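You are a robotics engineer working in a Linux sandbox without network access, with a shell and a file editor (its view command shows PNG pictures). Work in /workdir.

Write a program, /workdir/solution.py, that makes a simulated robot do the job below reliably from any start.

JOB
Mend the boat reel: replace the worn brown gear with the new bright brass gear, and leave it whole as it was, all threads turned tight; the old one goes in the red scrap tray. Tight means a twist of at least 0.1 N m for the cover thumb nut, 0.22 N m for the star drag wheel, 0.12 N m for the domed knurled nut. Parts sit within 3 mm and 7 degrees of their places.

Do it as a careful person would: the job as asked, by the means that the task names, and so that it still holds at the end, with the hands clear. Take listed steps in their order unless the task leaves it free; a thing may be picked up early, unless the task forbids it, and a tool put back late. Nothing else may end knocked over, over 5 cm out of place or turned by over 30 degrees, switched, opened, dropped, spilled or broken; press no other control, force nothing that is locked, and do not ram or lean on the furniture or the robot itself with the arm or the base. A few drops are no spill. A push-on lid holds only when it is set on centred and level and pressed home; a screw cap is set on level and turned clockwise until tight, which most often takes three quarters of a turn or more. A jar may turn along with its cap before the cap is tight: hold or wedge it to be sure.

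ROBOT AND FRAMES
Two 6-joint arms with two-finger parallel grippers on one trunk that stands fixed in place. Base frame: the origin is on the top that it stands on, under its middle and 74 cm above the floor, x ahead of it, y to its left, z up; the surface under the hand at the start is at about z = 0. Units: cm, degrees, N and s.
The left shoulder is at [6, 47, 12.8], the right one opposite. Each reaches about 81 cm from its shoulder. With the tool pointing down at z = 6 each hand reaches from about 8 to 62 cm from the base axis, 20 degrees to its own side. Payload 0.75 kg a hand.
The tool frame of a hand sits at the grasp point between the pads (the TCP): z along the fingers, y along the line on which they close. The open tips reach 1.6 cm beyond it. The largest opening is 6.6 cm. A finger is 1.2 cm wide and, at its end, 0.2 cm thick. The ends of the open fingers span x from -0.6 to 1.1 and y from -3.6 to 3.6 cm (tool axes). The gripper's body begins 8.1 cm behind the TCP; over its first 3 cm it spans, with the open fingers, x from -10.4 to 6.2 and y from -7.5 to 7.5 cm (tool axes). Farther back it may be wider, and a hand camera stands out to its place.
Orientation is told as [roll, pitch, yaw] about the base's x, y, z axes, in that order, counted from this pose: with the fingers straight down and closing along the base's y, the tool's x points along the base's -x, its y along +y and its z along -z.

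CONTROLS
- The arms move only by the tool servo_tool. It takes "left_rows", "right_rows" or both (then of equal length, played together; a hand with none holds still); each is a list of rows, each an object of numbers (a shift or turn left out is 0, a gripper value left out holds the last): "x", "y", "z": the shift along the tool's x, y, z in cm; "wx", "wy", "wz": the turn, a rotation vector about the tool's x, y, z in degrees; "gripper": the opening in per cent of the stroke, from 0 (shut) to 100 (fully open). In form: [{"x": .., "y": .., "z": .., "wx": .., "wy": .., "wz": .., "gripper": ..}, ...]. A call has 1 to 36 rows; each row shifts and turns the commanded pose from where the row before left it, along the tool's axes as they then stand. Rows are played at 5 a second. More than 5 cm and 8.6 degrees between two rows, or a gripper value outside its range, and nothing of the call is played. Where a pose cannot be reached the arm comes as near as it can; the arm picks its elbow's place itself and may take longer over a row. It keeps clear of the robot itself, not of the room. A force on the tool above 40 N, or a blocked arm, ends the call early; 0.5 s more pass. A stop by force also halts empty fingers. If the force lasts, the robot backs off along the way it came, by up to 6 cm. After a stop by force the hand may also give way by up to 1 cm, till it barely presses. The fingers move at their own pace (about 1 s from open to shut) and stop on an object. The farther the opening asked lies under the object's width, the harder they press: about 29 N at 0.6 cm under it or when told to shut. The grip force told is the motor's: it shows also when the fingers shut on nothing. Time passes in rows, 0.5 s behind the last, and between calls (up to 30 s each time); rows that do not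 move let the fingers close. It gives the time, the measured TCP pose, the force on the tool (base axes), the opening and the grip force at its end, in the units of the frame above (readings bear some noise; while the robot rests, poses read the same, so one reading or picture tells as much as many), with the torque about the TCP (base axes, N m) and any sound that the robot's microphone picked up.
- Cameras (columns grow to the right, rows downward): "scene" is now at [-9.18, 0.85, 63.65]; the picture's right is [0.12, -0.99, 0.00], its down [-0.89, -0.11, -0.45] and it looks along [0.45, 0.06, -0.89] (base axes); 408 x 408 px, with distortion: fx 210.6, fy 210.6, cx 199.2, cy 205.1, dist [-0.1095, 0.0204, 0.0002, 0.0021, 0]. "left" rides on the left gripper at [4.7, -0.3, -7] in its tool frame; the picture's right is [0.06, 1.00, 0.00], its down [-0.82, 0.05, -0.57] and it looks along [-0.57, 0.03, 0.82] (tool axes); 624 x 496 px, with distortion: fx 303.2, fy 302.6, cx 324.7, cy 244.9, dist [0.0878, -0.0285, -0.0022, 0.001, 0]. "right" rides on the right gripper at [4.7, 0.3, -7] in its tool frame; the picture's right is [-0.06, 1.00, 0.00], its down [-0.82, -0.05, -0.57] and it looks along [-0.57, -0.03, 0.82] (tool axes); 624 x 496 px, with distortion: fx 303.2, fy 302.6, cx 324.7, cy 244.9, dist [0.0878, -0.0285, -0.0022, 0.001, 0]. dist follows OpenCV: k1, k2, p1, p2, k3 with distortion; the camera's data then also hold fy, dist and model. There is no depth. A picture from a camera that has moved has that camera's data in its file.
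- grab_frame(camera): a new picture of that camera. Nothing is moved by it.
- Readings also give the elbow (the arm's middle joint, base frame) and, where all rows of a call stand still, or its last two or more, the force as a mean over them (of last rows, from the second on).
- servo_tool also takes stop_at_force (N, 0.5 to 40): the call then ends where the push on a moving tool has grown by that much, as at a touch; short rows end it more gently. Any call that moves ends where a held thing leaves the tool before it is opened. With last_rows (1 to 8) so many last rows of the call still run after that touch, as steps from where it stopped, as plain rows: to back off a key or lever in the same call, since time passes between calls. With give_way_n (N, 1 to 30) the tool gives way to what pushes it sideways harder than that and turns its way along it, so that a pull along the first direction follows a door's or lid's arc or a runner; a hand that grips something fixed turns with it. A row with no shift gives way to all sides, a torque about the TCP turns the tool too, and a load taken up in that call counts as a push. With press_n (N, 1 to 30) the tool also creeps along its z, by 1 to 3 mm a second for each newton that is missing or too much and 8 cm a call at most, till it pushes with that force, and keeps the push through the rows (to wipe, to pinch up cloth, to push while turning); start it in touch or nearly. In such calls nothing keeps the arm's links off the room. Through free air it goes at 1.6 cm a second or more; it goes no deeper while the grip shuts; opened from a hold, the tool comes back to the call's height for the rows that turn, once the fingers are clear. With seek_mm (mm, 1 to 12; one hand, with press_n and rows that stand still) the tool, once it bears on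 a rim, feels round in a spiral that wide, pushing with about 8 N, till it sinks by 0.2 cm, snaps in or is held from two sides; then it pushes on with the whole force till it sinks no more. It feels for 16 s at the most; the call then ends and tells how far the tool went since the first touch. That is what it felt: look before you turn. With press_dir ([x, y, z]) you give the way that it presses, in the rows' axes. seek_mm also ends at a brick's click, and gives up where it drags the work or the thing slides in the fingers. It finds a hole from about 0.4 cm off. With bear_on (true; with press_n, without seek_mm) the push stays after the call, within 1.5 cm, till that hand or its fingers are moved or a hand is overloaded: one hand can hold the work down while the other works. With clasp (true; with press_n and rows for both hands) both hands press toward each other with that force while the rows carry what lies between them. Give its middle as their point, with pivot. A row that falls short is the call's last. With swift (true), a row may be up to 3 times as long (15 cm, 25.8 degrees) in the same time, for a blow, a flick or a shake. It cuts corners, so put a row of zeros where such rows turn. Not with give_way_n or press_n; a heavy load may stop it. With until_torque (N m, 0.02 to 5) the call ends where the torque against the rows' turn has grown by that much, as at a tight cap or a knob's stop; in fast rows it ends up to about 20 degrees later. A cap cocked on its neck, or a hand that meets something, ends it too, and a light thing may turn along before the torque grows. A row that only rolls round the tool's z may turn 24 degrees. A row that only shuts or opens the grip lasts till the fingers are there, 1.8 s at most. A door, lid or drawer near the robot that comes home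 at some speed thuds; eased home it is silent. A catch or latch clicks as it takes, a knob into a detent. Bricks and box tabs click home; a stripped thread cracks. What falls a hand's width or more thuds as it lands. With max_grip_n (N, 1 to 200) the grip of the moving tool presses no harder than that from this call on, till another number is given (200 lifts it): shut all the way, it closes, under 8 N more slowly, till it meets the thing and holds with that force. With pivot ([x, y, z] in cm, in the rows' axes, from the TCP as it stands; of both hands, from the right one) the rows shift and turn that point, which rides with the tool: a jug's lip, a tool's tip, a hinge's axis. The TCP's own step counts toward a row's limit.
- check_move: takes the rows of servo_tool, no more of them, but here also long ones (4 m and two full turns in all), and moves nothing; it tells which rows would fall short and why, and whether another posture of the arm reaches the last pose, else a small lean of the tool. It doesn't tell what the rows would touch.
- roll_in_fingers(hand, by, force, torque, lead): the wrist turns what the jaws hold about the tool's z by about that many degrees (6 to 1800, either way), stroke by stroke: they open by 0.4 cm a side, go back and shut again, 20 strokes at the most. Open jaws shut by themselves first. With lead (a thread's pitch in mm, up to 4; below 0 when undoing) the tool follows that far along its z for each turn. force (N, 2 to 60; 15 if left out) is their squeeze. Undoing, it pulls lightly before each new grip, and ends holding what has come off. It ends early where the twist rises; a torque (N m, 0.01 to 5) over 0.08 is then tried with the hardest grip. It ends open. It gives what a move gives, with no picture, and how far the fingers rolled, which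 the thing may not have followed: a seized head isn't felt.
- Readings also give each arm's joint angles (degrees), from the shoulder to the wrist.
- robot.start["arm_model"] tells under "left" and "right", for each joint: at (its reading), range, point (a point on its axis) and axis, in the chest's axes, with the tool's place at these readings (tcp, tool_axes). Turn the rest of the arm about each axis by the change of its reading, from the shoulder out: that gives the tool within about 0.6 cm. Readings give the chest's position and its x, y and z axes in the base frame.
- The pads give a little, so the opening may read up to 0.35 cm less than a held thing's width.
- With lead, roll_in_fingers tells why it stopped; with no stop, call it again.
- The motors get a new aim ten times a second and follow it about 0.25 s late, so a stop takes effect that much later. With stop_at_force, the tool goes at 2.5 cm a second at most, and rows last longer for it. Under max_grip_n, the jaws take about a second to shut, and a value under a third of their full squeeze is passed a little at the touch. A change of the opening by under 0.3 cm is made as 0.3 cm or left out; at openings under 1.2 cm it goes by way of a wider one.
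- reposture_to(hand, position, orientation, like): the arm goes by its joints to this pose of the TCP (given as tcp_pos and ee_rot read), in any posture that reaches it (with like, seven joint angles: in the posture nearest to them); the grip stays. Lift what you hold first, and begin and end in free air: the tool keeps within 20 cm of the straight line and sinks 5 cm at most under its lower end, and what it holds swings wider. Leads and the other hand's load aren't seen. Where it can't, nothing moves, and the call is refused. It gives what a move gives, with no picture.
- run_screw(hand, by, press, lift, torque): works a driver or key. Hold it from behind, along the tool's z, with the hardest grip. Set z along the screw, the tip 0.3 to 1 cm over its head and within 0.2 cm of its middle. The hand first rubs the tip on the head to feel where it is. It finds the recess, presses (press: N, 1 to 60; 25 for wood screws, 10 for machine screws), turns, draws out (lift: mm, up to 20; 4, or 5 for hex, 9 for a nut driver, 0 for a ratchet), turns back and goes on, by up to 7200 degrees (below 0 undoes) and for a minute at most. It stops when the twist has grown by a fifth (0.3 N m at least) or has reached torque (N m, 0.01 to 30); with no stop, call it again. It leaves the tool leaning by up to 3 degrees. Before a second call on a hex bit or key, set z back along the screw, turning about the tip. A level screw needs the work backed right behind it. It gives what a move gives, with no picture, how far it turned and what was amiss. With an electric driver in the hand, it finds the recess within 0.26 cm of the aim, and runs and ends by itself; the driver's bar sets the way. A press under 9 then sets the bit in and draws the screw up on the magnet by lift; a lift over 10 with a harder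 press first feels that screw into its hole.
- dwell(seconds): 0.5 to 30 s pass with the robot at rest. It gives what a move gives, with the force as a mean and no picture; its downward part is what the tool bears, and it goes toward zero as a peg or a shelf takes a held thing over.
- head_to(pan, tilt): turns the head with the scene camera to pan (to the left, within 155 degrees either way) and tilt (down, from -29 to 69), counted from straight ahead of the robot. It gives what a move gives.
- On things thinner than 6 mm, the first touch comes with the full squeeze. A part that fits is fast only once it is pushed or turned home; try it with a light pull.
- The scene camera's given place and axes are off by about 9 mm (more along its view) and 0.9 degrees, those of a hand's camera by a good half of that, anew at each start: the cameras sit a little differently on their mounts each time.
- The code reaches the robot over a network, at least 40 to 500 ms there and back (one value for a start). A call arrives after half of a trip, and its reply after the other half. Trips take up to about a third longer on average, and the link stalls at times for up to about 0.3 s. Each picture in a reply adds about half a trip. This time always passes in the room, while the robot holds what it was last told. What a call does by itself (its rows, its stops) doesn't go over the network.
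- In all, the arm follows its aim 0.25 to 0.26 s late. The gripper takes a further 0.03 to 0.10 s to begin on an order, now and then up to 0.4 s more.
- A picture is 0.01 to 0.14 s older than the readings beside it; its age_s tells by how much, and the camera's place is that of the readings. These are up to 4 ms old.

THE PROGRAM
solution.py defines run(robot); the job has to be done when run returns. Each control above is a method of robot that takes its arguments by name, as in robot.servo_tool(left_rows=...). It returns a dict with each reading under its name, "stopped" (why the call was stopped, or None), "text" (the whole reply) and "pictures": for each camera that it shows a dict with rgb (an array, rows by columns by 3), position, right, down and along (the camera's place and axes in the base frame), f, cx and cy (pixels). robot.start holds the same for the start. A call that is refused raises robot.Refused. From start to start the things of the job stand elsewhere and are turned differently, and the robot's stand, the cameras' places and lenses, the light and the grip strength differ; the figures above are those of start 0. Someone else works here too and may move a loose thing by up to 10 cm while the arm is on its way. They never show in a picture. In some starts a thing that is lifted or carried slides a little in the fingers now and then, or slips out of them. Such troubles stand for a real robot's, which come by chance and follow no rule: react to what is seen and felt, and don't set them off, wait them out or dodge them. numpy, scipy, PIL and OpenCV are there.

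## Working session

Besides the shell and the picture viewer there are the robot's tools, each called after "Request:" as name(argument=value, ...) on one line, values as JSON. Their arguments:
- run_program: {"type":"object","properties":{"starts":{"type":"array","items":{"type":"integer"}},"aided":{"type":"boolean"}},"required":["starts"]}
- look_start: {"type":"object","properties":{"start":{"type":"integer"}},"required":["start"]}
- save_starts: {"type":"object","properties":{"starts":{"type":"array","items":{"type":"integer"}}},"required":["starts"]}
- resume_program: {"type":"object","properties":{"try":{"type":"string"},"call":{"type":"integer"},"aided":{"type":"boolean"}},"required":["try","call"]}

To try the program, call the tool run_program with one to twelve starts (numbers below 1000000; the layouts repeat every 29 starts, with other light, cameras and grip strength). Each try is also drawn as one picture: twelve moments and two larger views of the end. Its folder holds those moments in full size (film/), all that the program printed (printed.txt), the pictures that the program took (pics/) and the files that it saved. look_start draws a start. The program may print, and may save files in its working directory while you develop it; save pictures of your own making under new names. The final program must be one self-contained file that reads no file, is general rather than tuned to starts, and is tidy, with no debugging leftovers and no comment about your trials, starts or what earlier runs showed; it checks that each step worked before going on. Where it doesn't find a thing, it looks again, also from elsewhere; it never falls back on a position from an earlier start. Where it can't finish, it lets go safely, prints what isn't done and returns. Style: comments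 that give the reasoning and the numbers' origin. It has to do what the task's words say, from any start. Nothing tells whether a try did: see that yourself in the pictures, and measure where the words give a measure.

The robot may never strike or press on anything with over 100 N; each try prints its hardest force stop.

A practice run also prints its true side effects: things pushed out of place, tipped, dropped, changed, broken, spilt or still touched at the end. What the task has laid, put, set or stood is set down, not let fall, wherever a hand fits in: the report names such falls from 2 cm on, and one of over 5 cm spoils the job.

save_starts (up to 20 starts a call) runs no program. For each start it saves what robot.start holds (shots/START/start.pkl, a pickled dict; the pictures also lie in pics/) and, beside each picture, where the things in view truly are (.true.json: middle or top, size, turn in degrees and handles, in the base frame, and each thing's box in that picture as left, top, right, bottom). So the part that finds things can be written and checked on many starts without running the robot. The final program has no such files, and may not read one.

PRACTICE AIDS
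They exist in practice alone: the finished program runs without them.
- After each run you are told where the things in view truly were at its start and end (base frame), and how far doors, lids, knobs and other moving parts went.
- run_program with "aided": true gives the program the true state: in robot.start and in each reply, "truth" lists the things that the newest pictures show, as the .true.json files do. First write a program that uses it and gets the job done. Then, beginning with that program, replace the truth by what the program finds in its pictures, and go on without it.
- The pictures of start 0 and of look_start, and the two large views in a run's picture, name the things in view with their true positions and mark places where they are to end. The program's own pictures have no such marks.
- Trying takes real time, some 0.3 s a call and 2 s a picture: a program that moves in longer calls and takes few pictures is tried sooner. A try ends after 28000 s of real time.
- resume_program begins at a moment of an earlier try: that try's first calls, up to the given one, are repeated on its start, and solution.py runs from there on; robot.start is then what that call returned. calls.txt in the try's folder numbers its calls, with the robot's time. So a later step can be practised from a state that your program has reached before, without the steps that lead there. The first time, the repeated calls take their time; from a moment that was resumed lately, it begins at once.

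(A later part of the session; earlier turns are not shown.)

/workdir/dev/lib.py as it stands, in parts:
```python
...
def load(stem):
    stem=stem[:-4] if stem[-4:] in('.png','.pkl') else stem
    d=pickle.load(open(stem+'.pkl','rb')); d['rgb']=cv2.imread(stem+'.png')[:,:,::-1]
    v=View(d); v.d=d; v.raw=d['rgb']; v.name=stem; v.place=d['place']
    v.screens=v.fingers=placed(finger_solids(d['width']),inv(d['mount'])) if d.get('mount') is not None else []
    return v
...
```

```bash
cd /workdir && cat src/c_vision.py src/d_models.py
```

```text
# ----------------------------------------------------------------------------
# Seeing: outlines of simple solids are fitted to the edges in a picture
# ----------------------------------------------------------------------------

# Limits of redness and yellowness (see View), wide enough for the cameras' colour casts.
NEUTRAL = (-0.08, 0.08, -0.1, 0.15)
TINTS = {"brass": (-0.02, 0.24, 0.18, 1), "brown": (0.02, 0.24, 0.08, 0.34), "maroon": (0.08, 1, -0.2, 0.15),
         "red": (0.2, 1, -0.2, 0.16), "steel": NEUTRAL, "white": NEUTRAL, "black": NEUTRAL,
         "bench": (-0.2, 0.05, -0.1, 0.17)}
BORDER = 70     # pixels; the farthest that an outline is slid


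def circle(radius, middle=(0, 0), corners=32):
    angles = np.arange(corners) * 2 * np.pi / corners
    return np.c_[np.cos(angles), np.sin(angles)] * radius / np.cos(np.pi / corners) ** 0.5 + middle


def box(x0, x1, y0, y1):
    return np.array([[x0, y0], [x1, y0], [x1, y1], [x0, y1]], float)


class Solid:
    """A convex body between two level outlines, with sample points along its edges.

    `edges` names those worth looking for: b(ottom), t(op), s(ides). Small letters count
    where the edge is part of the silhouette, capitals also where it is a crease."""

    def __init__(self, stuff, z0, z1, low, high=None, edges="bts", per_side=1, per_upright=3):
        count = len(low)
        a = np.c_[low, np.full(count, z0)]
        b = np.c_[low if high is None else high, np.full(count, z1)]
        next_a, next_b = np.roll(a, -1, 0), np.roll(b, -1, 0)
        sides, up = unit(np.cross(next_a - a + next_b - b, b - a)), np.tile([0, 0, 1.0], (count, 1))
        self.stuff = stuff
        self.normals = np.vstack([sides, [0, 0, 1], [0, 0, -1]])
        self.reach = np.r_[(sides * a).sum(1), z1, -z0]
        rows = [np.zeros((0, 13))]     # point, direction, the two faces' normals, crease flag
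        for key, p, q, one, other, n in (("b", a, next_a, sides, -up, per_side),
                                         ("t", b, next_b, sides, up, per_side),
                                         ("s", a, b, sides, np.roll(sides, 1, 0), per_upright)):
            if key in edges.lower():
                rows += [np.c_[p + t * (q - p), unit(q - p), one, other, np.full(count, key.upper() in edges)]
                         for t in (np.arange(n) + 0.5) / n]
        self.samples = np.vstack(rows)

    def moved(self, m):
        new = object.__new__(Solid)
        new.stuff, new.normals = self.stuff, self.normals @ m[:3, :3].T
        new.reach = self.reach + new.normals @ m[:3, 3]
        turned = (self.samples[:, :12].reshape(-1, 3) @ m[:3, :3].T).reshape(-1, 12)
        new.samples = np.c_[turned[:, :3] + m[:3, 3], turned[:, 3:], self.samples[:, 12]]
        return new

    def entry(self, eye, rays, shrink=0.0):
        """How far along each ray the body begins (infinite for a miss)."""
        slope = rays @ self.normals.T
        at = (self.reach - shrink - self.normals @ eye) / np.where(np.abs(slope) < 1e-9, 1e-9, slope)
        enter, leave = np.where(slope < 0, at, -1e9).max(1), np.where(slope >= 0, at, 1e9).min(1)
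        return np.where((enter < leave) & (leave > 0), enter, np.inf)


def placed(solids, m):
    return [solid.moved(m) for solid in solids]


class View:
    """One picture, with its lens and the channels in which edges are sought."""

    def __init__(self, picture):
        self.focal = np.array([picture["f"], picture.get("fy", picture["f"])])
        self.centre = np.array([picture["cx"], picture["cy"]])
        self.bend = np.array(picture.get("dist", np.zeros(5)), float)
        self.place = pose(picture["position"], nearest_rotation(
            np.c_[picture["right"], picture["down"], picture["along"]]))
        self.screens = []
        self.rgb = cv2.GaussianBlur(np.asarray(picture["rgb"], np.float32), (0, 0), 0.7)
        self.size = np.array(self.rgb.shape[1::-1])
        r, g, b = self.rgb.transpose(2, 0, 1)
        # These two ratios ignore shadows; only the green bench has a negative redness.
        self.redness, self.yellowness = (r - g) / (r + g + 20), (g - b) / (g + b + 20)
        # Scaled so that a slope of 1 a pixel stands clear of the grain in every channel.
        self.channels = np.dstack([2.5 * np.sqrt(g + 10), 0.6 * (r - g), 0.25 * (g - b), 200 * self.redness])
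        self.maps = None

    def pixel(self, points):
        depth = np.maximum(points[..., 2], 0.3)
        x, y = np.clip(points[..., 0] / depth, -1.5, 1.5), np.clip(points[..., 1] / depth, -1.3, 1.3)
        (k1, k2, p1, p2, _), r2 = self.bend, x * x + y * y
        gain = 1 + r2 * (k1 + k2 * r2)
        return self.centre + self.focal * np.stack([x * gain + 2 * p1 * x * y + p2 * (r2 + 2 * x * x),
                                                    y * gain + p1 * (r2 + 2 * y * y) + 2 * p2 * x * y], -1)

    def ray(self, pixels):
        pixels = np.array(pixels, float)
        rays = np.concatenate([(pixels - self.centre) / self.focal, np.ones_like(pixels[..., :1])], -1)
        for _ in range(12):
            rays[..., :2] += (pixels - self.pixel(rays)) / self.focal
        return rays

    def shows(self, pixels, margin=4):
        return ((pixels > margin) & (pixels < self.size - 1 - margin)).all(-1)

    def where(self, points):
        """The pixels of points in the base frame."""
        return self.pixel(apply(inv(self.place), points))

    def sees(self, points, margin=4):
        points = apply(inv(self.place), points)
        hidden = [screen.entry(np.zeros(3), points, -0.1) < 1 for screen in self.screens]
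        return self.shows(self.pixel(points), margin) & (points[:, 2] > 1) & ~np.any(hidden, 0)

    def tinted(self, stuff, pixels):
        red, yellow = (lookup(image, pixels.reshape(-1, 1, 2)) for image in (self.redness, self.yellowness))
        r0, r1, y0, y1 = TINTS[stuff]
        return ((r0 < red) & (red < r1) & (y0 < yellow) & (yellow < y1)).reshape(pixels.shape[:-1])

    def slopes(self, pixels, normals, radius):
        """The channels' slopes across each edge point, at every half pixel within the radius."""
        steps = np.arange(-radius - 1.5, radius + 1.51, 0.5)
        across = pixels[:, None] + steps[:, None] * normals[:, None]
        along = (normals[:, ::-1] * [1, -1])[:, None]
        values = sum(lookup(self.channels, across + k * along) for k in (-1, 0, 1)) / 3
        return steps[2:-2], (values[:, 4:] - values[:, :-4]) / 2

    def edge_maps(self):
        """For eight directions: is there an edge of that direction within two pixels?"""
        if self.maps is None:
            dy, dx = np.gradient(cv2.GaussianBlur(self.channels, (0, 0), 1.0), axis=(0, 1))
            weight = np.float32([1, 1, 1, 0.3])
            xx, xy, yy = (dx * dx) @ weight, (dx * dy) @ weight, (dy * dy) @ weight
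            self.maps = []
            for angle in np.arange(8) * np.pi / 8:
                c, s = float(np.cos(angle)), float(np.sin(angle))
                along = np.abs(c * c * xx + 2 * c * s * xy + s * s * yy)
                edge = np.clip((np.sqrt(np.abs(xx + yy - along)) - 2 * np.sqrt(along)) / 1.5, 0, 1)
                self.maps.append(np.pad(cv2.GaussianBlur(cv2.dilate(edge, np.ones((3, 3))), (0, 0), 1.5), BORDER))
        return self.maps


def lookup(image, pixels):
    pixels = pixels.astype(np.float32)
    return cv2.remap(image, pixels[..., 0], pixels[..., 1], cv2.INTER_LINEAR, borderMode=cv2.BORDER_REPLICATE)


def best_peak(steps, strength, merit):
    """Place (to a fraction of a pixel) and height of each row's best local maximum."""
    peaks = np.zeros_like(strength)
    peaks[:, 1:-1] = (strength[:, 1:-1] >= strength[:, :-2]) & (strength[:, 1:-1] > strength[:, 2:])
    best, rows = np.clip((peaks * merit).argmax(1), 1, len(steps) - 2), np.arange(len(strength))
    a, b, c = (strength[rows, best + k] for k in (-1, 0, 1))
    return steps[best] + 0.25 * np.clip((a - c) / (a - 2 * b + c - 1e-6), -1, 1), b * peaks[rows, best]


class Outline:
    """The edge points of some solids that a camera can see; m takes them to its frame.

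    `screens` are other solids, in the camera's frame, that may hide them."""

    def __init__(self, view, m, solids, screens):
        self.view = view
        table = np.vstack([solid.samples for solid in solids])
        stuff = np.concatenate([np.full(len(solid.samples), solid.stuff) for solid in solids])
        eye, seen = inv(m)[:3, 3], apply(m, table[:, :3])
        rays = table[:, :3] - eye
        one, other = (table[:, 6:9] * rays).sum(1) < 0, (table[:, 9:12] * rays).sum(1) < 0
        rim = one != other
        use = np.flatnonzero((rim | one & (table[:, 12] > 0)) & view.shows(view.pixel(seen)) & (seen[:, 2] > 1))
        rays = rays[use]
        out = unit(np.cross(rays, table[use, 3:6]))
        out *= np.sign((out * (table[use, 6:9] + table[use, 9:12])).sum(1))[:, None]
        bodies = list(solids) + placed(screens, inv(m))
        # An edge with the same stuff just beyond it (2.5 pixels out) does not show.
        beside = rays + out * np.linalg.norm(rays, axis=1)[:, None] * 2.5 / view.focal[0]
        hits = np.array([body.entry(eye, beside) for body in bodies])
        backdrop = np.where(np.isfinite(hits.min(0)), np.array([b.stuff for b in bodies])[hits.argmin(0)], "")
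        keep = np.min([body.entry(eye, rays, 0.02) for body in bodies], 0) > 1
        keep &= ~rim[use] | (backdrop != stuff[use])
        self.index = use[keep]
        self.points, self.stuff = table[self.index, :3], stuff[self.index]
        self.along = unit(np.cross(rays[keep], out[keep]))

    def drawn(self, m):
        """Pixels and outward normals."""
        pixels = self.view.pixel(apply(m, self.points))
        along = unit(self.view.pixel(apply(m, self.points + 0.01 * self.along)) - pixels)
        return pixels, along[:, ::-1] * [1, -1]

    def tint(self, m):
        """The share of the outline that has the right colour just inside it."""
        pixels, normals = self.drawn(m)
        right = [self.view.tinted(stuff, (pixels - 2.5 * normals)[self.stuff == stuff])
                 for stuff in set(self.stuff) & set(TINTS)]
        return float(np.concatenate(right).mean()) if right else 0.0

    def matches(self, m, radius):
        """The nearest clear edge to each point, its normal and a weight."""
        pixels, normals = self.drawn(m)
        steps, slopes = self.view.slopes(pixels, normals, radius)
        # The cream stand differs from the bench by hue alone, and a shadow runs beside it.
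        strength = np.where((self.stuff == "cream")[:, None], np.maximum(-slopes[..., 3], 0),
                            np.linalg.norm(slopes[..., :3], axis=2))
        merit = np.minimum(strength, 6) * np.exp(-(steps / radius) ** 2)
        shift, height = best_peak(steps, strength, merit)
        return pixels + shift[:, None] * normals, normals, np.clip(height - 0.6, 0, 1)


def slide(view, m, solids, screens, radius):
    """Slide the outline over the picture; gives the pose that fits best and its score."""
    pixels, normals = Outline(view, m, solids, screens).drawn(m)
    if len(pixels) < 12:
        return m, 0.0
    radius = min(int(radius), BORDER)
    maps, corners, span = view.edge_maps(), np.round(pixels).astype(int) + BORDER - radius, 2 * radius + 1
    kinds = np.round(np.arctan2(normals[:, 0], -normals[:, 1]) * 8 / np.pi).astype(int) % 8
    score = sum(maps[k][y:y + span, x:x + span] for (x, y), k in zip(corners, kinds))
    y, x = np.unravel_index(score.argmax(), score.shape)
    before, after = unit(view.ray(pixels.mean(0) + np.array([[0, 0], [x - radius, y - radius]])))
    return pose(axes=rot(np.cross(before, after))) @ m, score.max() / (len(pixels) + 10)


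class Fit:
    """Refines the pose m of some solids in the camera's frame, by robust least squares.

    `expected` is the pose known beforehand, `doubt` its spread along and about the solids'
    own axes (cm, degrees). `quality` is the share of the outline that lies on an edge."""

    def __init__(self, view, m, solids, screens, expected, doubt, radii=(7, 5, 3, 2, 2)):
        prior = np.diag(np.r_[doubt[:3], np.radians(doubt[3:])] ** -2.0)
        self.m, self.quality, self.firmness = m, 0.0, prior
        for radius in radii:
            self.outline = outline = Outline(view, m, solids, screens)
            if len(outline.points) < 12:
                self.quality = 0.0
                return
            targets, normals, weight = outline.matches(m, radius)
            for _ in range(4):
                pixels = view.pixel(apply(m, outline.points))
                miss = ((pixels - targets) * normals).sum(1)
                jac = 1e4 * np.stack([((view.pixel(apply(m @ from_six(1e-4 * axis), outline.points)) - pixels)
                                       * normals).sum(1) for axis in np.eye(6)], 1)
                # Neighbouring points share their errors, so each counts a quarter.
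                trust = 0.25 * weight / (1 + (miss / (0.35 * radius)) ** 2) ** 2
                self.firmness = jac.T @ (trust[:, None] * jac) + prior
                pull = jac.T @ (trust * miss) + prior @ to_six(inv(expected) @ m)
                m = m @ from_six(-np.linalg.solve(self.firmness, pull))
            self.good = (weight > 0.3) & (np.abs(miss) < 1.2)
            self.m, self.quality = m, float(self.good.mean())


# The straight edges of a finger's silhouette, in the tool's frame with y counted from the
# jaw (triangulated from pictures at several openings): ends, and the stretch that is used.
FINGER_EDGES = [((1.94, 2.159, -3.25), (1.0, 0.126, 1.35), np.linspace(0.2, 0.94, 16)),
                ((0.945, -0.053, 1.35), (0.045, -0.053, 1.35), np.linspace(0.2, 0.8, 5)),
                ((0.045, -0.055, 1.35), (-1.98, 0.516, -4.25), np.linspace(0.05, 0.85, 20))]


def finger_solids(opening):
    """The fingers and their carriers, a little oversize, for what they hide."""
    solids = []
    for side in (1, -1):
        def cut(x0, x1, y0, y1):
            return box(x0, x1, *sorted([side * (opening / 2 + y0), side * (opening / 2 + y1)]))
        solids += [Solid("black", -4.25, 1.45, cut(-2.2, 2.2, 0.42, 2.7), cut(-0.05, 1.1, -0.12, 0.25), ""),
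                   Solid("black", -6.3, -4.15, cut(-2.6, 3.1, 0.45, 4), cut(-2.2, 2.8, 0.45, 4), "")]
    return solids


def finger_outline(view, mount, opening):
    """Points of both fingers' edges in the camera's frame, and their outward normals."""
    points = np.vstack([np.add(a, t[:, None] * np.subtract(b, a)) for a, b, t in FINGER_EDGES])
    along = np.vstack([np.tile(unit(np.subtract(b, a)), (len(t), 1)) for a, b, t in FINGER_EDGES])
    points, mirror = points + [0, opening / 2, 0], np.array([1, -1, 1])
    points, along = np.vstack([points * mirror, points]), np.vstack([along * mirror, -along])
    seen = apply(inv(mount), points)
    along = unit(view.pixel(apply(inv(mount), points + 0.01 * along)) - view.pixel(seen))
    return seen, along[:, ::-1] * [1, -1]


def find_mount(views, openings, mount):
    """The camera's true pose on the hand, from the black fingers at several openings."""
    ticks = np.arange(-1.8, 1.81, 0.2)     # over three times the stated error of the mount
    grid = np.stack(np.meshgrid(ticks, ticks, ticks), -1).reshape(-1, 3)
    for shifts, gap in ((grid, 9), (grid / 5, 3)):
        score = 0
        for view, opening in zip(views, openings):
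            points, normals = finger_outline(view, mount, opening)
            pixels = view.pixel(points - (shifts @ mount[:3, :3])[:, None])
            light = np.log(cv2.GaussianBlur(view.rgb.max(2), (0, 0), gap / 2.5) + 20)
            score += (lookup(light, pixels + gap * normals) - lookup(light, pixels - gap * normals)).sum(1)
        mount = pose(shifts[score.argmax()]) @ mount
    for radius in (8, 4, 3):
        found = []
        for view, opening in zip(views, openings):
            points, normals = finger_outline(view, mount, opening)
            pixels = view.pixel(points)
            steps, slopes = view.slopes(pixels, normals, radius)
            rise = slopes[..., 0] * lookup(view.channels[..., 0], pixels[:, None] + steps[:, None] * normals[:, None])
            shift, height = best_peak(steps, rise, rise)
            found.append((pixels + shift[:, None] * normals, normals, (height > 15) & view.shows(pixels, 6)))

        def misses(x):     # the camera's pose, then the error of each opening (0.5 mm or so)
            parts = [((view.pixel(finger_outline(view, mount @ from_six(x[:6]), opening + slack)[0]) - targets)
                      * normals).sum(1)[usable]
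                     for view, opening, slack, (targets, normals, usable) in zip(views, openings, x[6:], found)]
            return np.concatenate(parts + [np.repeat(x[6:], 40) * 4])

        best = least_squares(misses, np.zeros(6 + len(views)), loss="cauchy", f_scale=radius / 5)
        mount = mount @ from_six(best.x[:6])
    return mount, float(np.mean(np.abs(best.fun) < 1))


# ----------------------------------------------------------------------------
# The reel and its parts. All sizes were measured in close-up pictures.
# The reel's frame lies on the bench under the shaft, with y toward the studs;
# a part's frame lies at its foot, on the axis of its hole.
# ----------------------------------------------------------------------------

STUDS = [(2.1, 4.13), (-2.1, 4.13)]
SPOOL = (0, 2.51)
SHAFT_TOP, STUD_TOP = 15.6, 11.5


def drum(stuff, z0, z1, radius, top=None, at=(0, 0), edges="bts", corners=32, **options):
    return Solid(stuff, z0, z1, circle(radius, at, corners), circle(top or radius, at, corners), edges, **options)


def ring(z, radius, at=(0, 0)):
    """The rim of a hole or washer."""
    return drum("ring", z - 0.01, z, radius, at=at, edges="T", corners=int(8 + 16 * radius))


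def cover_plan(inset):
    points = np.vstack([circle(2.37 - inset, corners=96)] + [circle(0.78 - inset, at) for at in STUDS])
    hull = cv2.convexHull(points.astype(np.float32))[:, 0].astype(float)
    hull = np.vstack([hull, hull[:1]])
    way = np.r_[0, np.cumsum(np.linalg.norm(np.diff(hull, axis=0), axis=1))]
    marks = np.arange(80) * way[-1] / 80
    return np.c_[np.interp(marks, way, hull[:, 0]), np.interp(marks, way, hull[:, 1])]


FRAME = [Solid("cream", 0, 1.15, box(-6.22, 9.29, -4.34, 9.36), edges="bt", per_side=20),
         Solid("cream", 1.15, 8.2, box(5.5, 8.41, 0.92, 4.1), edges="ts", per_side=6, per_upright=6),
         drum("steel", 1.15, 7.94, 4.85, at=SPOOL, edges="", corners=16),
         drum("maroon", 7.94, 8.4, 4.94, at=SPOOL, edges="bt", corners=96),
         drum("brass", 8.4, 13.9, 0.5, edges="ts", corners=20, per_upright=12),
         drum("steel", 13.9, 15.3, 0.31, edges="s", corners=20, per_upright=5)]
FRAME += [drum("steel", 10.7, 11.4, 0.25, at=at, edges="s", corners=12) for at in STUDS]

DOME = [drum("brass", -0.05, 1.25, 1.02, per_upright=5), drum("brass", 1.25, 1.5, 1.02, 0.6, edges="ts")]
NUT = [drum("steel", 0.27, 1.37, 1.01, edges="bTs"), ring(1.37, 0.29)]
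SLEEVE = [drum("white", 0, 2.4, 0.9, edges="bTs", per_upright=6), ring(2.4, 0.54)]
HANDLE = [Solid("steel", 0.3, 0.48, box(-0.6, 0.6, -5.82, 5.82), edges="bt", per_side=24),
          drum("steel", 0, 0.57, 0.91, edges="bT"), ring(0.57, 0.33)]
HANDLE += [drum("black", *sizes, at=(0, y), edges=edges, corners=20) for y in (5.13, -5.13)
           for sizes, edges in (((1.06, 2.86, 0.77, 1.04), "bts"), ((2.86, 3.3, 1.04, 0.86), "ts"))]
STAR = [Solid("brass", 0.11, 0.86, np.array([[0.7, -0.58], [2.91, -0.29], [2.91, 0.29], [0.7, 0.58]]),
              edges="bt", per_side=6).moved(upright(yaw=72 * k - 90)) for k in range(5)]
STAR += [drum("brass", 0, 1.04, 1.15, edges="bT"), ring(1.04, 0.67)]
COVER = [Solid("maroon", 0, 2.0, cover_plan(0), per_side=2), Solid("maroon", 2.0, 2.2, cover_plan(0.25), edges="t"),
         drum("steel", 2.2, 2.92, 1.43, edges="T"), ring(2.92, 0.97)] + [ring(2.2, 0.32, at) for at in STUDS]


def gear_solids(stuff, radius):
    return [drum(stuff, 0, 0.97, radius, edges="bt", corners=48), drum("hub", 0.97, 1.44, 1.02, edges="T"),
            ring(1.44, 0.54), ring(0.99, 1.5)]


class Part:
    """A loose part: its shape, its seat on the reel, and how it is held.

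    `grips` are poses of the hand in the part's frame, `width` is what the jaws read on it,
    `period` the turn after which it looks the same (0 if it is round). A threaded part has
    a `thread` length, and has to be turned `tight` (N m)."""

    def __init__(self, name, solids, seat, grips, width, period=0, thread=0.0, tight=0.0):
        self.name, self.solids, self.seat, self.width = name, solids, pose(seat), width
        self.period, self.thread, self.tight = period, thread, tight
        self.grips = [upright(yaw=yaw) @ grip for yaw in np.arange(0, 360, period or 15) for grip in grips]
        self.opening = min(STROKE, 1.15 * width + 0.9)
        self.pin_top = STUD_TOP if solids in (NUT, COVER) else SHAFT_TOP
        self.points = np.vstack([solid.samples[:, :3] for solid in solids])
        self.middle = (self.points.min(0) + self.points.max(0)) / 2
        self.radius = np.linalg.norm((self.points - self.middle)[:, :2], axis=1).max()
        self.is_at("reel", self.seat)

    def is_at(self, where, m):
        """Its pose is kept in the frame of the "reel" or the "hand"; in the base frame when it
        is on the "bench", and when it is "lost" (then it tells where it was last)."""
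        self.where, self.pose = where, m


def reel_parts():
    """From the top down. The fingertips reach 1.6 cm beyond the TCP: each grip leaves them
    just clear of the part below. The star is taken in two valleys, which are off its middle."""
    def at(*place, yaw=0):
        return [hand_down(place, yaw)]
    return [Part("domed nut", DOME, (0, 0, 14.5), at(0, 0, 1.9), 1.96, thread=0.6, tight=0.12),
            Part("handle", HANDLE, (0, 0, 13.9), at(0, -0.2, 1.6, yaw=-90), 1.72, 180),
            Part("star drag wheel", STAR, (0, 0, 12.7), at(0, 0.5, 1.6, yaw=-90), 3.05, 72, 0.4, 0.22),
            Part("spacer sleeve", SLEEVE, (0, 0, 10.3), at(0, 0, 3.0), 1.68),
            Part("far thumb nut", NUT, (*STUDS[0], 10.6), at(0, 0, 1.85), 1.85, thread=0.6, tight=0.1),
            Part("near thumb nut", NUT, (*STUDS[1], 10.6), at(0, 0, 1.85), 1.85, thread=0.6, tight=0.1),
            Part("cover", COVER, (0, 0, 8.4), at(0, 0.6, 2.3, yaw=-90) + at(0, 1.25, 2.3, yaw=90), 4.96, 360),
            Part("worn gear", gear_solids("brown", 1.8), (0, 0, 8.8), at(0, 0, 1.8), 3.7),
            Part("new gear", gear_solids("brass", 1.8), (0, 0, 8.8), at(0, 0, 1.8), 3.7)]
```

```bash
cd /workdir && cat src/e_eye.py src/f_bench.py dev/lib.py; head -60 runs/029_start1/log.txt | cut -c1-220
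```

```text
class Hand(Arm):
    """An arm with its camera."""

    def __init__(self, robot, side):
        super().__init__(robot, side)
        self.mount = None       # the camera's pose on the hand
        self.reel = None        # the reel's pose, as this arm's readings have it
        self.sightings = []

    def look(self):
        view = View(self.robot.grab_frame(camera=self.side)["pictures"][self.side])
        if self.mount is None:
            self.mount = inv(self.pose) @ view.place
        view.place = self.pose @ self.mount
        view.screens = placed(finger_solids(self.width), inv(self.mount))
        return view

    def holds(self, part):
        return abs(self.width - part.width) < 0.4

    def close_on(self, part):
        self.relax()
        for _ in range(3):      # a call ends early when the part shifts into the grip
            if not self.play([self.aim] * 3, 0):
                break
        if not self.holds(part):
            raise Trouble(f"the fingers did not get hold of the {part.name}")

    def calibrate_camera(self):
        views, openings = [], []
        for opening in (1.6, 3.2, 4.8, STROKE):
            self.grip(opening)
            views.append(self.look())
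            openings.append(self.width)
        self.mount, quality = find_mount(views, openings, self.mount)
        return quality

    def calibrate_joints(self, reel):
        """Joint offsets (and the reel's place) that explain all sightings of the level reel."""
        def misses(x):
            parts = [x[:6] / np.radians(1.5)]
            for joints, m, firmness in self.sightings:
                miss = to_six(inv(upright([x[6], x[7], 0], x[8])) @ self.forward(joints + x[:6]) @ self.mount @ m)
                # What offsets cannot explain (play, sag) comes to 0.7 mm and 0.15 degrees.
                spread = np.linalg.inv(firmness) + np.diag(np.r_[[0.07] * 3, np.radians([0.15] * 3)] ** 2)
                parts.append(np.linalg.solve(np.linalg.cholesky(spread), miss))
            return np.concatenate(parts)
        x = least_squares(misses, np.r_[self.offsets, reel[:2, 3], yaw_of(reel)], loss="soft_l1", f_scale=2).x
        self.offsets = x[:6]
        return upright([x[6], x[7], 0], x[8])


# ----------------------------------------------------------------------------
# The bench: what lies where, and where there is room
# ----------------------------------------------------------------------------

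CELL = 0.5
CELLS = np.stack(np.meshgrid(np.arange(-12, 52, CELL), np.arange(-52, 52, CELL), [0.0], indexing="ij"), -1)[:, :, 0]


def cell_of(points):
    index = np.round((np.asarray(points)[..., :2] - CELLS[0, 0, :2]) / CELL).astype(int)
    return tuple(np.clip(index, 0, np.array(CELLS.shape[:2]) - 1).T)


def spacing(points, place):
    return np.linalg.norm((np.asarray(points) - place)[..., :2], axis=-1)


def disc(radius):
    return cv2.getStructuringElement(cv2.MORPH_ELLIPSE, (2 * int(radius / CELL) + 1,) * 2)


class Overview:
    """A map of the bench from one picture of the scene camera."""

    def __init__(self, view):
        self.view = view
        pixels = view.where(CELLS)
        red, yellow, light = (cv2.GaussianBlur(lookup(image, pixels), (0, 0), 0.6)
                              for image in (view.redness, view.yellowness, view.rgb[..., 1]))
        # The bench is the least red third of what lies in front of the robot.
        near = (spacing(CELLS, (15, 0, 0)) < 25) & (light > 0.6 * np.median(light))
        bench = near & (red < np.percentile(red[near], 35))
        light = light / np.median(light[bench])
        self.bare = ((np.abs(red - np.median(red[bench])) < 0.028) & (np.abs(yellow - np.median(yellow[bench])) < 0.04)
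                     & (light > 0.55) & view.shows(pixels))
        # The leaflets and the other reel's board are white; what lies on them is not ours.
        white = ~self.bare & (red < 0.08) & (yellow < 0.13) & (light > 0.7)
        white = cv2.morphologyEx(white.astype(np.uint8), cv2.MORPH_OPEN, disc(0.5))
        self.foreign = cv2.morphologyEx(cv2.morphologyEx(white, cv2.MORPH_CLOSE, disc(5)), cv2.MORPH_OPEN, disc(4)) > 0

    def red_patches(self, height):
        """Middle and sides of every sizeable red patch, taken to lie at that height."""
        red = self.view.tinted("red", self.view.where(CELLS + [0, 0, height])).astype(np.uint8)
        red = cv2.morphologyEx(red, cv2.MORPH_CLOSE, disc(1))
        for contour in cv2.findContours(red, cv2.RETR_EXTERNAL, cv2.CHAIN_APPROX_NONE)[0]:
            (y, x), sides, _ = cv2.minAreaRect(contour)
            if min(sides) * CELL > 4:
                yield CELLS[0, 0] + [x * CELL, y * CELL, 0], np.sort(sides) * CELL, cv2.contourArea(contour) * CELL ** 2

    def reel(self, solids):
        """The reel's pose: its outline is tried at every heading on every red patch."""
        view, tries = self.view, []
        for middle, _, _ in self.red_patches(8.4):
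            for yaw in range(0, 360, 15):
                guess = upright(middle, yaw) @ pose((-SPOOL[0], -SPOOL[1], 0))
                tries.append(slide_level(view, guess, solids, (*SPOOL, 8.4), 3))
        guesses = [inv(view.place) @ guess for guess, _ in sorted(tries, key=lambda t: -t[1])[:4]]
        fits = [Fit(view, m, solids, [], m, np.array([2, 2, 0.5, 0.5, 0.5, 10])) for m in guesses]
        best = max(fits, key=lambda fit: fit.quality, default=None)
        if best and best.quality > 0.55:
            m = view.place @ best.m
            return upright(m[:3, 3] * [1, 1, 0], yaw_of(m))
        return None

    def tray(self):
        """The middle of the scrap tray's floor: a full red rectangle of 10 by 12 cm."""
        for middle, sides, area in self.red_patches(1.5):
            if np.abs(sides - [10, 12]).max() < 1.6 and area > 0.87 * sides.prod():
                return middle + [0, 0, 0.4]
        return None


def slide_level(view, guess, solids, middle, radius):
    """Like slide, for a pose in the base frame that keeps its height and attitude; radius in cm."""
    m = inv(view.place) @ guess
    found, score = slide(view, m, solids, view.screens, 2 + radius * view.focal[0] / max(apply(m, middle)[2], 1))
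    eye, before = view.place[:3, 3], apply(guess, middle)
    ray = apply(view.place @ found, middle) - eye
    return pose(eye + ray * (before[2] - eye[2]) / min(ray[2], -1e-3) - before) @ guess, score


def resting(part, place, attitude):
    """The part's pose when it lies in that attitude with its middle over the place."""
    middle = apply(attitude, part.middle)
    return pose(np.subtract(place, [middle[0], middle[1], apply(attitude, part.points)[:, 2].min()])) @ attitude


def sightings_of(part, view, attitudes, allowed):
    """Poses at which the view seems to show the part, the likeliest first; `allowed` marks cells."""
    tiles = CELLS[::6, ::6][cv2.dilate(allowed.astype(np.uint8), disc(2))[::6, ::6] > 0] + [0, 0, 0.4]
    tiles = tiles[view.sees(tiles, 10)]
    if not len(tiles):
        return []
    busy = cv2.dilate(np.max(view.edge_maps(), 0), np.ones((25, 25)))
    tiles = tiles[lookup(busy, view.where(tiles)[None] + BORDER)[0] > 0.5]
    tries = [slide_level(view, resting(part, tile, attitude), part.solids, part.middle, 2)
             for tile in tiles for attitude in attitudes]
    found = []
    for guess, score in sorted(tries, key=lambda t: -t[1]):
        m, middle = inv(view.place) @ guess, apply(guess, part.middle)
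        if score > 0.3 and allowed[cell_of(middle)] and view.sees(middle[None])[0]:
            tint = Outline(view, m, part.solids, view.screens).tint(m)
            if tint > 0.6:
                fit = Fit(view, m, part.solids, view.screens, m, np.array([0.5, 0.5, 0.5, 8, 8, 8]), (4, 3, 2))
                found.append(((score + fit.quality) / 2 * tint, guess))
        if len(found) == 40:
            break
    return sorted(found, key=lambda t: -t[0])


import glob,pickle,os,sys
for f in sorted(glob.glob('/workdir/src/[a-z]_*.py')): exec(compile(open(f).read(),f,'exec'))
np.set_printoptions(precision=2,suppress=True,linewidth=200)
def load(stem):
    stem=stem[:-4] if stem[-4:] in('.png','.pkl') else stem
    d=pickle.load(open(stem+'.pkl','rb')); d['rgb']=cv2.imread(stem+'.png')[:,:,::-1]
    v=View(d); v.d=d; v.raw=d['rgb']; v.name=stem; v.place=d['place']
    v.screens=v.fingers=placed(finger_solids(d['width']),inv(d['mount'])) if d.get('mount') is not None else []
    return v
def d6(M): return np.r_[M[:3,3],np.degrees(rotvec(M))]
def draw(v,f,box=160,sc=2,label=''):
    im=cv2.resize(v.raw[...,::-1],None,fx=sc,fy=sc,interpolation=cv2.INTER_CUBIC)
    uv=v.pixel(apply(f.m,f.outline.points)); good=f.good if len(getattr(f,'good',[]))==len(uv) else np.zeros(len(uv))
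    for p,g in zip(uv,good): cv2.circle(im,tuple(np.round((p+.5)*sc-.5).astype(int).tolist()),1,(0,255,0) if g else (255,0,255),-1)
    c=np.round(((uv.min(0)+uv.max(0))/2 if len(uv) else v.centre)*sc).astype(int); b=box; im=np.pad(im,((b,b),(b,b),(0,0)))[c[1]:c[1]+2*b,c[0]:c[0]+2*b].copy()
    cv2.putText(im,f"{v.name[-4:]} {f.quality:.2f} {label}",(4,2*b-6),0,.45,(0,255,255),1); return im
def grid(ims,cols):
    ims=ims+[ims[0]*0]*(-len(ims)%cols); return np.vstack([np.hstack(ims[i:i+cols]) for i in range(0,len(ims),cols)])
def bundle(obs,model,p,sig={},radii=(6,4,3,2,2,2),minq=.3):
    "obs: dicts v,m,exp,doubt,screens"
    p=dict(p); p0=dict(p); K=[k for k in p if sig.get(k,.2)>0]
    for r in radii:
        H=np.diag([1/sig.get(k,.2)**2 for k in K]); g=H@np.array([p[k]-p0[k] for k in K])
        S=model(p); dE=[np.vstack([s.samples for s in model({**p,k:p[k]+1e-3})])[:,:3] for k in K]
        for o in obs:
            v=o['v']; f=o['f']=Fit(v,o['m'],S,o['screens'],o['exp'],o['doubt'],radii=(r,r)); M=o['m']=f.m
            if f.quality<minq*(r<4) or len(f.outline.points)<12: continue
            X=f.outline.points; tg,n,w=f.outline.matches(M,r); uv=v.pixel(apply(M,X)); e=((uv-tg)*n).sum(1); W=.25*w/(1+(e/(.4*r))**2)**2
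            Jp=np.stack([((v.pixel(apply(M@from_six(d*1e-4),X))-uv)*n).sum(1)*1e4 for d in np.eye(6)],1)
            Jm=np.stack([((v.pixel(apply(M,d[f.outline.index]))-uv)*n).sum(1)*1e3 for d in dE],1)
            P=np.diag(np.r_[o['doubt'][:3],np.radians(o['doubt'][3:])]**-2.)
            rhs=Jp.T@(W[:,None]*np.c_[Jm,e]); rhs[:,-1]+=P@to_six(inv(o['exp'])@M)
            A=np.linalg.solve(Jp.T@(W[:,None]*Jp)+P,rhs); B=Jm.T@(W[:,None]*(np.c_[Jm,e]-Jp@A))
            H+=B[:,:-1]; g+=B[:,-1]
        for k,d in zip(K,np.linalg.solve(H,g)): p[k]-=d
    print(len(obs),'q',np.mean([o['f'].quality for o in obs]).round(2),'dict('+','.join(f'{k}={v:.2f}' for k,v in p.items())+')')
    return p
[13] cam right 0.9978947368421053 [  4.97   0.54  -7.   -26.66 -28.23  90.45]
[15] calib p0015 0.88 [-0.5   0.42 -0.22  0.26  0.69  1.19] [ 0.   -0.19 -0.18 -0.72  0.25  0.  ] [26.62 -5.43  2.24]
[17] calib p0017 0.9 [ 0.25 -0.32  0.07 -0.41 -0.03 -0.11] [ 0.   -0.39  0.22 -0.59 -0.15  1.82] [27.02 -5.75  0.36]
[19] calib p0019 0.92 [ 0.13 -0.08  0.07  0.04  0.18  0.01] [ 0.   -0.27  0.11 -0.66 -0.19  2.21] [27.17 -5.75 -0.04]
[21] calib p0021 0.88 [ 0.05  0.17 -0.04  0.15  0.27 -0.04] [-0.   -0.33  0.18 -0.72 -0.2   2.29] [27.2  -5.76 -0.14]
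[23] calib p0023 0.9 [ 0.05  0.04  0.08 -0.02 -0.09  0.13] [-0.   -0.15 -0.02 -0.7  -0.17  2.36] [27.25 -5.68 -0.17]
[23] CHECKPOINT 0 t 40.3
[23] STEP remove domed nut
[26] reel p0026 0.83 [-0.05  0.07  0.04 -0.23  0.05  0.11]
[26] onpin p0026 domed nut 0.96 [-0.   -0.   -0.    0.1  -0.35 -0.49] TRUE [27.0, -5.3, 15.3] y-90 t0
[38] turn domed nut 35 {} Tz 0.33 w 1.95 [-0.06  0.12  1.65] p0038 TRUE [27.0, -5.3, 15.3] y-101 t0
[48] turn domed nut 11 {} Tz 0.16 w 1.98 [0.1  0.02 1.95] p0048 TRUE [27.0, -5.3, 15.3] y-101 t0
[53] turn domed nut 0 {} Tz 0.02 w 1.97 [ 0.09 -0.01  1.94] p0053 TRUE [27.0, -5.3, 15.3] y-101 t0
[62] turn domed nut 12 {} Tz 0.17 w 1.97 [0.11 0.08 2.04] p0062 TRUE [27.0, -5.3, 15.3] y-101 t0
[73] turn domed nut 12 {} Tz 0.12 w 1.98 [0.08 0.02 2.02] p0073 TRUE [27.0, -5.3, 15.3] y-101 t0
[78] turn domed nut 0 {} Tz 0.0 w 1.97 [ 0.06 -0.02  2.02] p0078 TRUE [27.0, -5.3, 15.3] y-101 t0
[83] turn domed nut 0 {} Tz 0.04 w 1.97 [ 0.06 -0.02  2.03] p0083 TRUE [27.0, -5.3, 15.3] y-101 t0
[88] turn domed nut 0 {} Tz -0.01 w 1.97 [ 0.06 -0.02  2.03] p0088 TRUE [27.0, -5.3, 15.3] y-101 t0
[93] turn domed nut 0 {} Tz 0.02 w 1.97 [ 0.05 -0.02  2.02] p0093 TRUE [27.0, -5.3, 15.3] y-101 t0
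[98] turn domed nut 0 {} Tz 0.01 w 1.97 [ 0.06 -0.01  2.03] p0098 TRUE [27.0, -5.3, 15.3] y-101 t0
[106] turn domed nut 11 {} Tz 0.14 w 1.98 [0.06 0.01 2.02] p0106 TRUE [27.0, -5.3, 15.3] y-101 t0
[111] turn domed nut 0 {} Tz -0.03 w 1.97 [ 0.05 -0.02  2.02] p0111 TRUE [27.0, -5.3, 15.3] y-101 t0
[116] turn domed nut 0 {} Tz -0.05 w 1.97 [ 0.07 -0.04  2.02] p0116 TRUE [27.0, -5.3, 15.3] y-101 t0
[121] turn domed nut 0 {} Tz -0.01 w 1.97 [ 0.07 -0.03  2.02] p0121 TRUE [27.0, -5.3, 15.3] y-101 t0
[126] turn domed nut 0 {} Tz -0.03 w 1.97 [ 0.06 -0.06  2.01] p0126 TRUE [27.0, -5.3, 15.3] y-101 t0
[135] turn domed nut 11 {} Tz 0.16 w 1.98 [ 0.05 -0.07  1.82] p0135 TRUE [27.0, -5.3, 15.3] y-101 t0
[140] turn domed nut 0 {} Tz 0.02 w 1.97 [ 0.06 -0.05  1.82] p0140 TRUE [27.0, -5.3, 15.3] y-101 t0
[145] turn domed nut 0 {} Tz 0.03 w 1.97 [ 0.06 -0.03  1.83] p0145 TRUE [27.0, -5.3, 15.3] y-101 t0
[150] turn domed nut 0 {} Tz 0.02 w 1.97 [ 0.05 -0.05  1.83] p0150 TRUE [27.0, -5.3, 15.3] y-101 t0
[155] turn domed nut 0 {} Tz -0.03 w 1.97 [ 0.06 -0.04  1.83] p0155 TRUE [27.0, -5.3, 15.3] y-101 t0
[160] turn domed nut 0 {} Tz 0.01 w 1.97 [ 0.06 -0.04  1.83] p0160 TRUE [27.0, -5.3, 15.3] y-101 t0
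[160] TROUBLE the domed nut does not come off its thread
[165] reel p0165 0.84 [ 0.02 -0.03  0.   -0.02  0.08 -0.1 ]
[165] onpin p0165 domed nut 1.0 [-0.01 -0.   -0.01  0.3  -0.43 -0.42] TRUE [27.0, -5.3, 15.3] y-101 t0
[177] turn domed nut 35 {} Tz 0.16 w 1.81 [-0.36  0.51  1.82] p0177 TRUE [27.0, -5.3, 15.3] y-102 t0
[187] turn domed nut 11 {} Tz 0.15 w 1.98 [ 0.02 -0.06  1.98] p0187 TRUE [27.0, -5.3, 15.3] y-102 t0
[195] turn domed nut 11 {} Tz 0.12 w 1.96 [0.09 0.14 1.94] p0195 TRUE [27.0, -5.3, 15.3] y-102 t0
[209] turn domed nut 11 {} Tz 0.19 w 1.98 [0.03 0.   1.99] p0209 TRUE [27.0, -5.3, 15.3] y-102 t0
[218] turn domed nut 12 {} Tz 0.19 w 1.98 [ 0.02 -0.06  1.99] p0218 TRUE [27.0, -5.3, 15.3] y-102 t0
[223] turn domed nut 0 {} Tz -0.04 w 1.97 [0.01 0.02 2.  ] p0223 TRUE [27.0, -5.3, 15.3] y-102 t0
[228] turn domed nut 0 {} Tz -0.04 w 1.97 [-0.   -0.02  2.  ] p0228 TRUE [27.0, -5.3, 15.3] y-102 t0
[233] turn domed nut 0 {} Tz 0.06 w 1.97 [ 0.03 -0.02  2.  ] p0233 TRUE [27.0, -5.3, 15.3] y-102 t0
[238] turn domed nut 0 {} Tz -0.03 w 1.97 [0.03 0.   2.  ] p0238 TRUE [27.0, -5.3, 15.3] y-102 t0
[243] turn domed nut 0 {} Tz -0.02 w 1.97 [0.04 0.04 1.96] p0243 TRUE [27.0, -5.3, 15.3] y-102 t0
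[248] turn domed nut 0 {} Tz -0.01 w 1.97 [0.04 0.02 1.96] p0248 TRUE [27.0, -5.3, 15.3] y-102 t0
[253] turn domed nut 0 {} Tz 0.02 w 1.97 [ 0.03 -0.01  1.96] p0253 TRUE [27.0, -5.3, 15.3] y-102 t0
[258] turn domed nut 0 {} Tz -0.01 w 1.97 [ 0.03 -0.01  1.96] p0258 TRUE [27.0, -5.3, 15.3] y-102 t0
[263] turn domed nut 0 {} Tz 0.02 w 1.97 [0.06 0.05 1.96] p0263 TRUE [27.0, -5.3, 15.3] y-102 t0
[268] turn domed nut 0 {} Tz 0.0 w 1.97 [0.05 0.02 1.96] p0268 TRUE [27.0, -5.3, 15.3] y-102 t0
[273] turn domed nut 0 {} Tz 0.0 w 1.97 [ 0.04 -0.01  1.96] p0273 TRUE [27.0, -5.3, 15.3] y-102 t0
[278] turn domed nut 0 {} Tz 0.02 w 1.97 [0.05 0.01 1.96] p0278 TRUE [27.0, -5.3, 15.3] y-102 t0
[287] turn domed nut 12 {} Tz 0.17 w 1.98 [ 0.02 -0.08  1.94] p0287 TRUE [27.0, -5.3, 15.3] y-102 t0
[294] turn domed nut 11 {} Tz 0.14 w 1.98 [ 0.02 -0.03  1.9 ] p0294 TRUE [27.0, -5.3, 15.3] y-102 t0
[299] turn domed nut 0 {} Tz -0.02 w 1.97 [ 0.02 -0.03  1.9 ] p0299 TRUE [27.0, -5.3, 15.3] y-102 t0
[304] turn domed nut 0 {} Tz 0.0 w 1.97 [ 0.02 -0.03  1.91] p0304 TRUE [27.0, -5.3, 15.3] y-102 t0
[304] TROUBLE the domed nut does not come off its thread
[309] reel p0309 0.81 [-0.02  0.01  0.   -0.08 -0.04 -0.05]
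[309] onpin p0309 domed nut 1.0 [-0.01 -0.   -0.    0.27 -0.43 -0.5 ] TRUE [27.0, -5.3, 15.3] y-102 t0
[320] turn domed nut 34 {} Tz 0.34 w 1.96 [-0.08  0.12  1.97] p0320 TRUE [27.0, -5.3, 15.3] y-102 t0
[327] turn domed nut 12 {} Tz 0.19 w 1.98 [ 0.02 -0.16  1.86] p0327 TRUE [27.0, -5.3, 15.3] y-102 t0
```

```bash
cd /workdir && python3 -c "
import pickle,numpy as np
np.set_printoptions(precision=2,suppress=True)
s=pickle.load(open('shots/1/start.pkl','rb'))
for side in ('left','right'):
    m=s['arm_model'][side]; print(side); print(np.array(m['axis'])); print(m['at'],m['range'])
"; sed -n '/CHECKPOINT 8/,$p' runs/029_start0/log.txt | cut -c1-250 | head -40; grep CHECKPOINT runs/029_start0/log.txt
```

```text
left
[[ 0.    0.   -1.  ]
 [ 0.87  0.49  0.  ]
 [ 0.    0.    0.  ]
 [ 0.87  0.49  0.  ]
 [-0.43  0.76 -0.49]
 [ 0.87  0.49 -0.  ]
 [ 0.01 -0.01  1.  ]]
[60.4, 24.99, 0.01, 35.77, 0.14, 120.06, 60.28] [[-175.0, 175.0], [-104.0, 70.0], [0.0, 0.0], [2.0, 178.0], [-175.0, 175.0], [-105.0, 126.0], [-175.0, 175.0]]
right
[[ 0.    0.    1.  ]
 [-0.86  0.51  0.  ]
 [ 0.    0.    0.  ]
 [-0.86  0.51  0.  ]
 [ 0.47  0.8   0.38]
 [-0.86  0.51  0.  ]
 [-0.01 -0.01 -1.  ]]
[59.6, 11.89, 0.0, 56.01, 0.05, 112.84, 59.57] [[-175.0, 175.0], [-104.0, 70.0], [0.0, 0.0], [2.0, 178.0], [-175.0, 175.0], [-105.0, 126.0], [-175.0, 175.0]]
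[616] CHECKPOINT 8 t 841.0
[616] STEP mount new gear
[619] search new gear scene [(0.64, array([ 16.05, -12.  ,   0.4 ]))] TRUE [15.8, -12.1, 1.6] y-44 t0
[628] cam right 0.9957537154989384 [  4.12   0.39  -7.12 -27.02 -28.51  90.66]
[630] calib p0630 0.94 [-0.97 -1.06 -0.18  0.22  5.37 -1.74] [ 0.    0.29  0.08 -5.1  -1.76  0.08] [23.88 -1.13 -0.8 ]
[632] calib p0632 0.98 [ 0.07 -0.12 -0.08  0.08  0.1  -0.13] [-0.   -0.27  0.71 -5.15 -1.78  0.48] [23.9  -1.53 -1.28]
[634] calib p0634 0.94 [-0.02  0.04  0.23  0.38  0.33 -0.12] [-0.    0.44 -0.12 -5.22 -1.6   0.17] [23.98 -1.22 -1.04]
[636] calib p0636 0.95 [ 0.08  0.21  0.03 -0.12  0.28 -0.18] [ 0.    0.25  0.2  -5.27 -1.79  0.25] [24.01 -1.24 -1.15]
[638] calib p0638 0.98 [ 0.02 -0.2   0.    0.21 -0.08  0.02] [ 0.    0.13  0.38 -5.26 -1.82  0.43] [24.01 -1.36 -1.32]
[641] onbench p0641 new gear 0.25 0.33 [ 17.59 -13.     0.41  -0.02  -0.02  -0.  ] [-0.07  0.02  0.5   7.73  1.94  2.15] TRUE [15.8, -12.1, 1.6] y-44 t0
[641] TROUBLE the new gear is not where it was
[646] search new gear p0646 [] TRUE [15.8, -12.1, 1.6] y-44 t0
[649] search new gear p0649 [] TRUE [15.8, -12.1, 1.6] y-44 t0
[652] search new gear p0652 [(0.33, array([ 17.84, -13.49,   0.4 ]))] TRUE [15.8, -12.1, 1.6] y-44 t0
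[655] search new gear scene [(0.4, array([ 22.15, -32.28,   0.4 ]))] TRUE [15.8, -12.1, 1.6] y-44 t0
[657] search new gear scene [(0.41, array([ 22.17, -31.67,   0.4 ]))] TRUE [15.8, -12.1, 1.6] y-44 t0
[659] search new gear scene [(0.41, array([ 21.43, -33.02,   0.4 ]))] TRUE [15.8, -12.1, 1.6] y-44 t0
[659] TROUBLE the new gear is nowhere to be seen
[664] search new gear p0664 [] TRUE [15.8, -12.1, 1.6] y-44 t0
[667] search new gear p0667 [] TRUE [15.8, -12.1, 1.6] y-44 t0
[670] search new gear p0670 [(0.34, array([ 17.92, -13.41,   0.4 ]))] TRUE [15.8, -12.1, 1.6] y-44 t0
[673] search new gear scene [(0.4, array([ 22.07, -32.05,   0.4 ]))] TRUE [15.8, -12.1, 1.6] y-44 t0
[675] search new gear scene [(0.39, array([ 22.26, -31.74,   0.4 ]))] TRUE [15.8, -12.1, 1.6] y-44 t0
[677] search new gear scene [(0.39, array([ 21.43, -33.02,   0.4 ]))] TRUE [15.8, -12.1, 1.6] y-44 t0
[677] TROUBLE the new gear is nowhere to be seen
[682] search new gear p0682 [] TRUE [15.8, -12.1, 1.6] y-44 t0
[685] search new gear p0685 [] TRUE [15.8, -12.1, 1.6] y-44 t0
[688] search new gear p0688 [(0.34, array([ 17.78, -13.52,   0.4 ]))] TRUE [15.8, -12.1, 1.6] y-44 t0
[691] search new gear scene [(0.4, array([ 22.13, -32.1 ,   0.4 ]))] TRUE [15.8, -12.1, 1.6] y-44 t0
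[693] search new gear scene [(0.39, array([ 22.26, -31.74,   0.4 ]))] TRUE [15.8, -12.1, 1.6] y-44 t0
[695] search new gear scene [(0.39, array([ 21.75, -33.18,   0.4 ]))] TRUE [15.8, -12.1, 1.6] y-44 t0
[695] TROUBLE the new gear is nowhere to be seen
[700] search new gear p0700 [] TRUE [15.8, -12.1, 1.6] y-44 t0
[703] search new gear p0703 [] TRUE [15.8, -12.1, 1.6] y-44 t0
[706] search new gear p0706 [(0.31, array([ 18.08, -12.9 ,   0.4 ]))] TRUE [15.8, -12.1, 1.6] y-44 t0
[709] search new gear scene [(0.4, array([ 22.04, -32.17,   0.4 ]))] TRUE [15.8, -12.1, 1.6] y-44 t0
[711] search new gear scene [(0.41, array([ 22.17, -31.67,   0.4 ]))] TRUE [15.8, -12.1, 1.6] y-44 t0
[713] search new gear scene [(0.4, array([ 21.95, -33.34,   0.4 ]))] TRUE [15.8, -12.1, 1.6] y-44 t0
[713] TROUBLE the new gear is nowhere to be seen
[718] search new gear p0718 [] TRUE [15.8, -12.1, 1.6] y-44 t0
[23] CHECKPOINT 0 t 36.6
[124] CHECKPOINT 1 t 177.9
[165] CHECKPOINT 2 t 227.8
[312] CHECKPOINT 3 t 415.7
[354] CHECKPOINT 4 t 466.2
[428] CHECKPOINT 5 t 586.5
[508] CHECKPOINT 6 t 712.9
[564] CHECKPOINT 7 t 776.6
[616] CHECKPOINT 8 t 841.0
```

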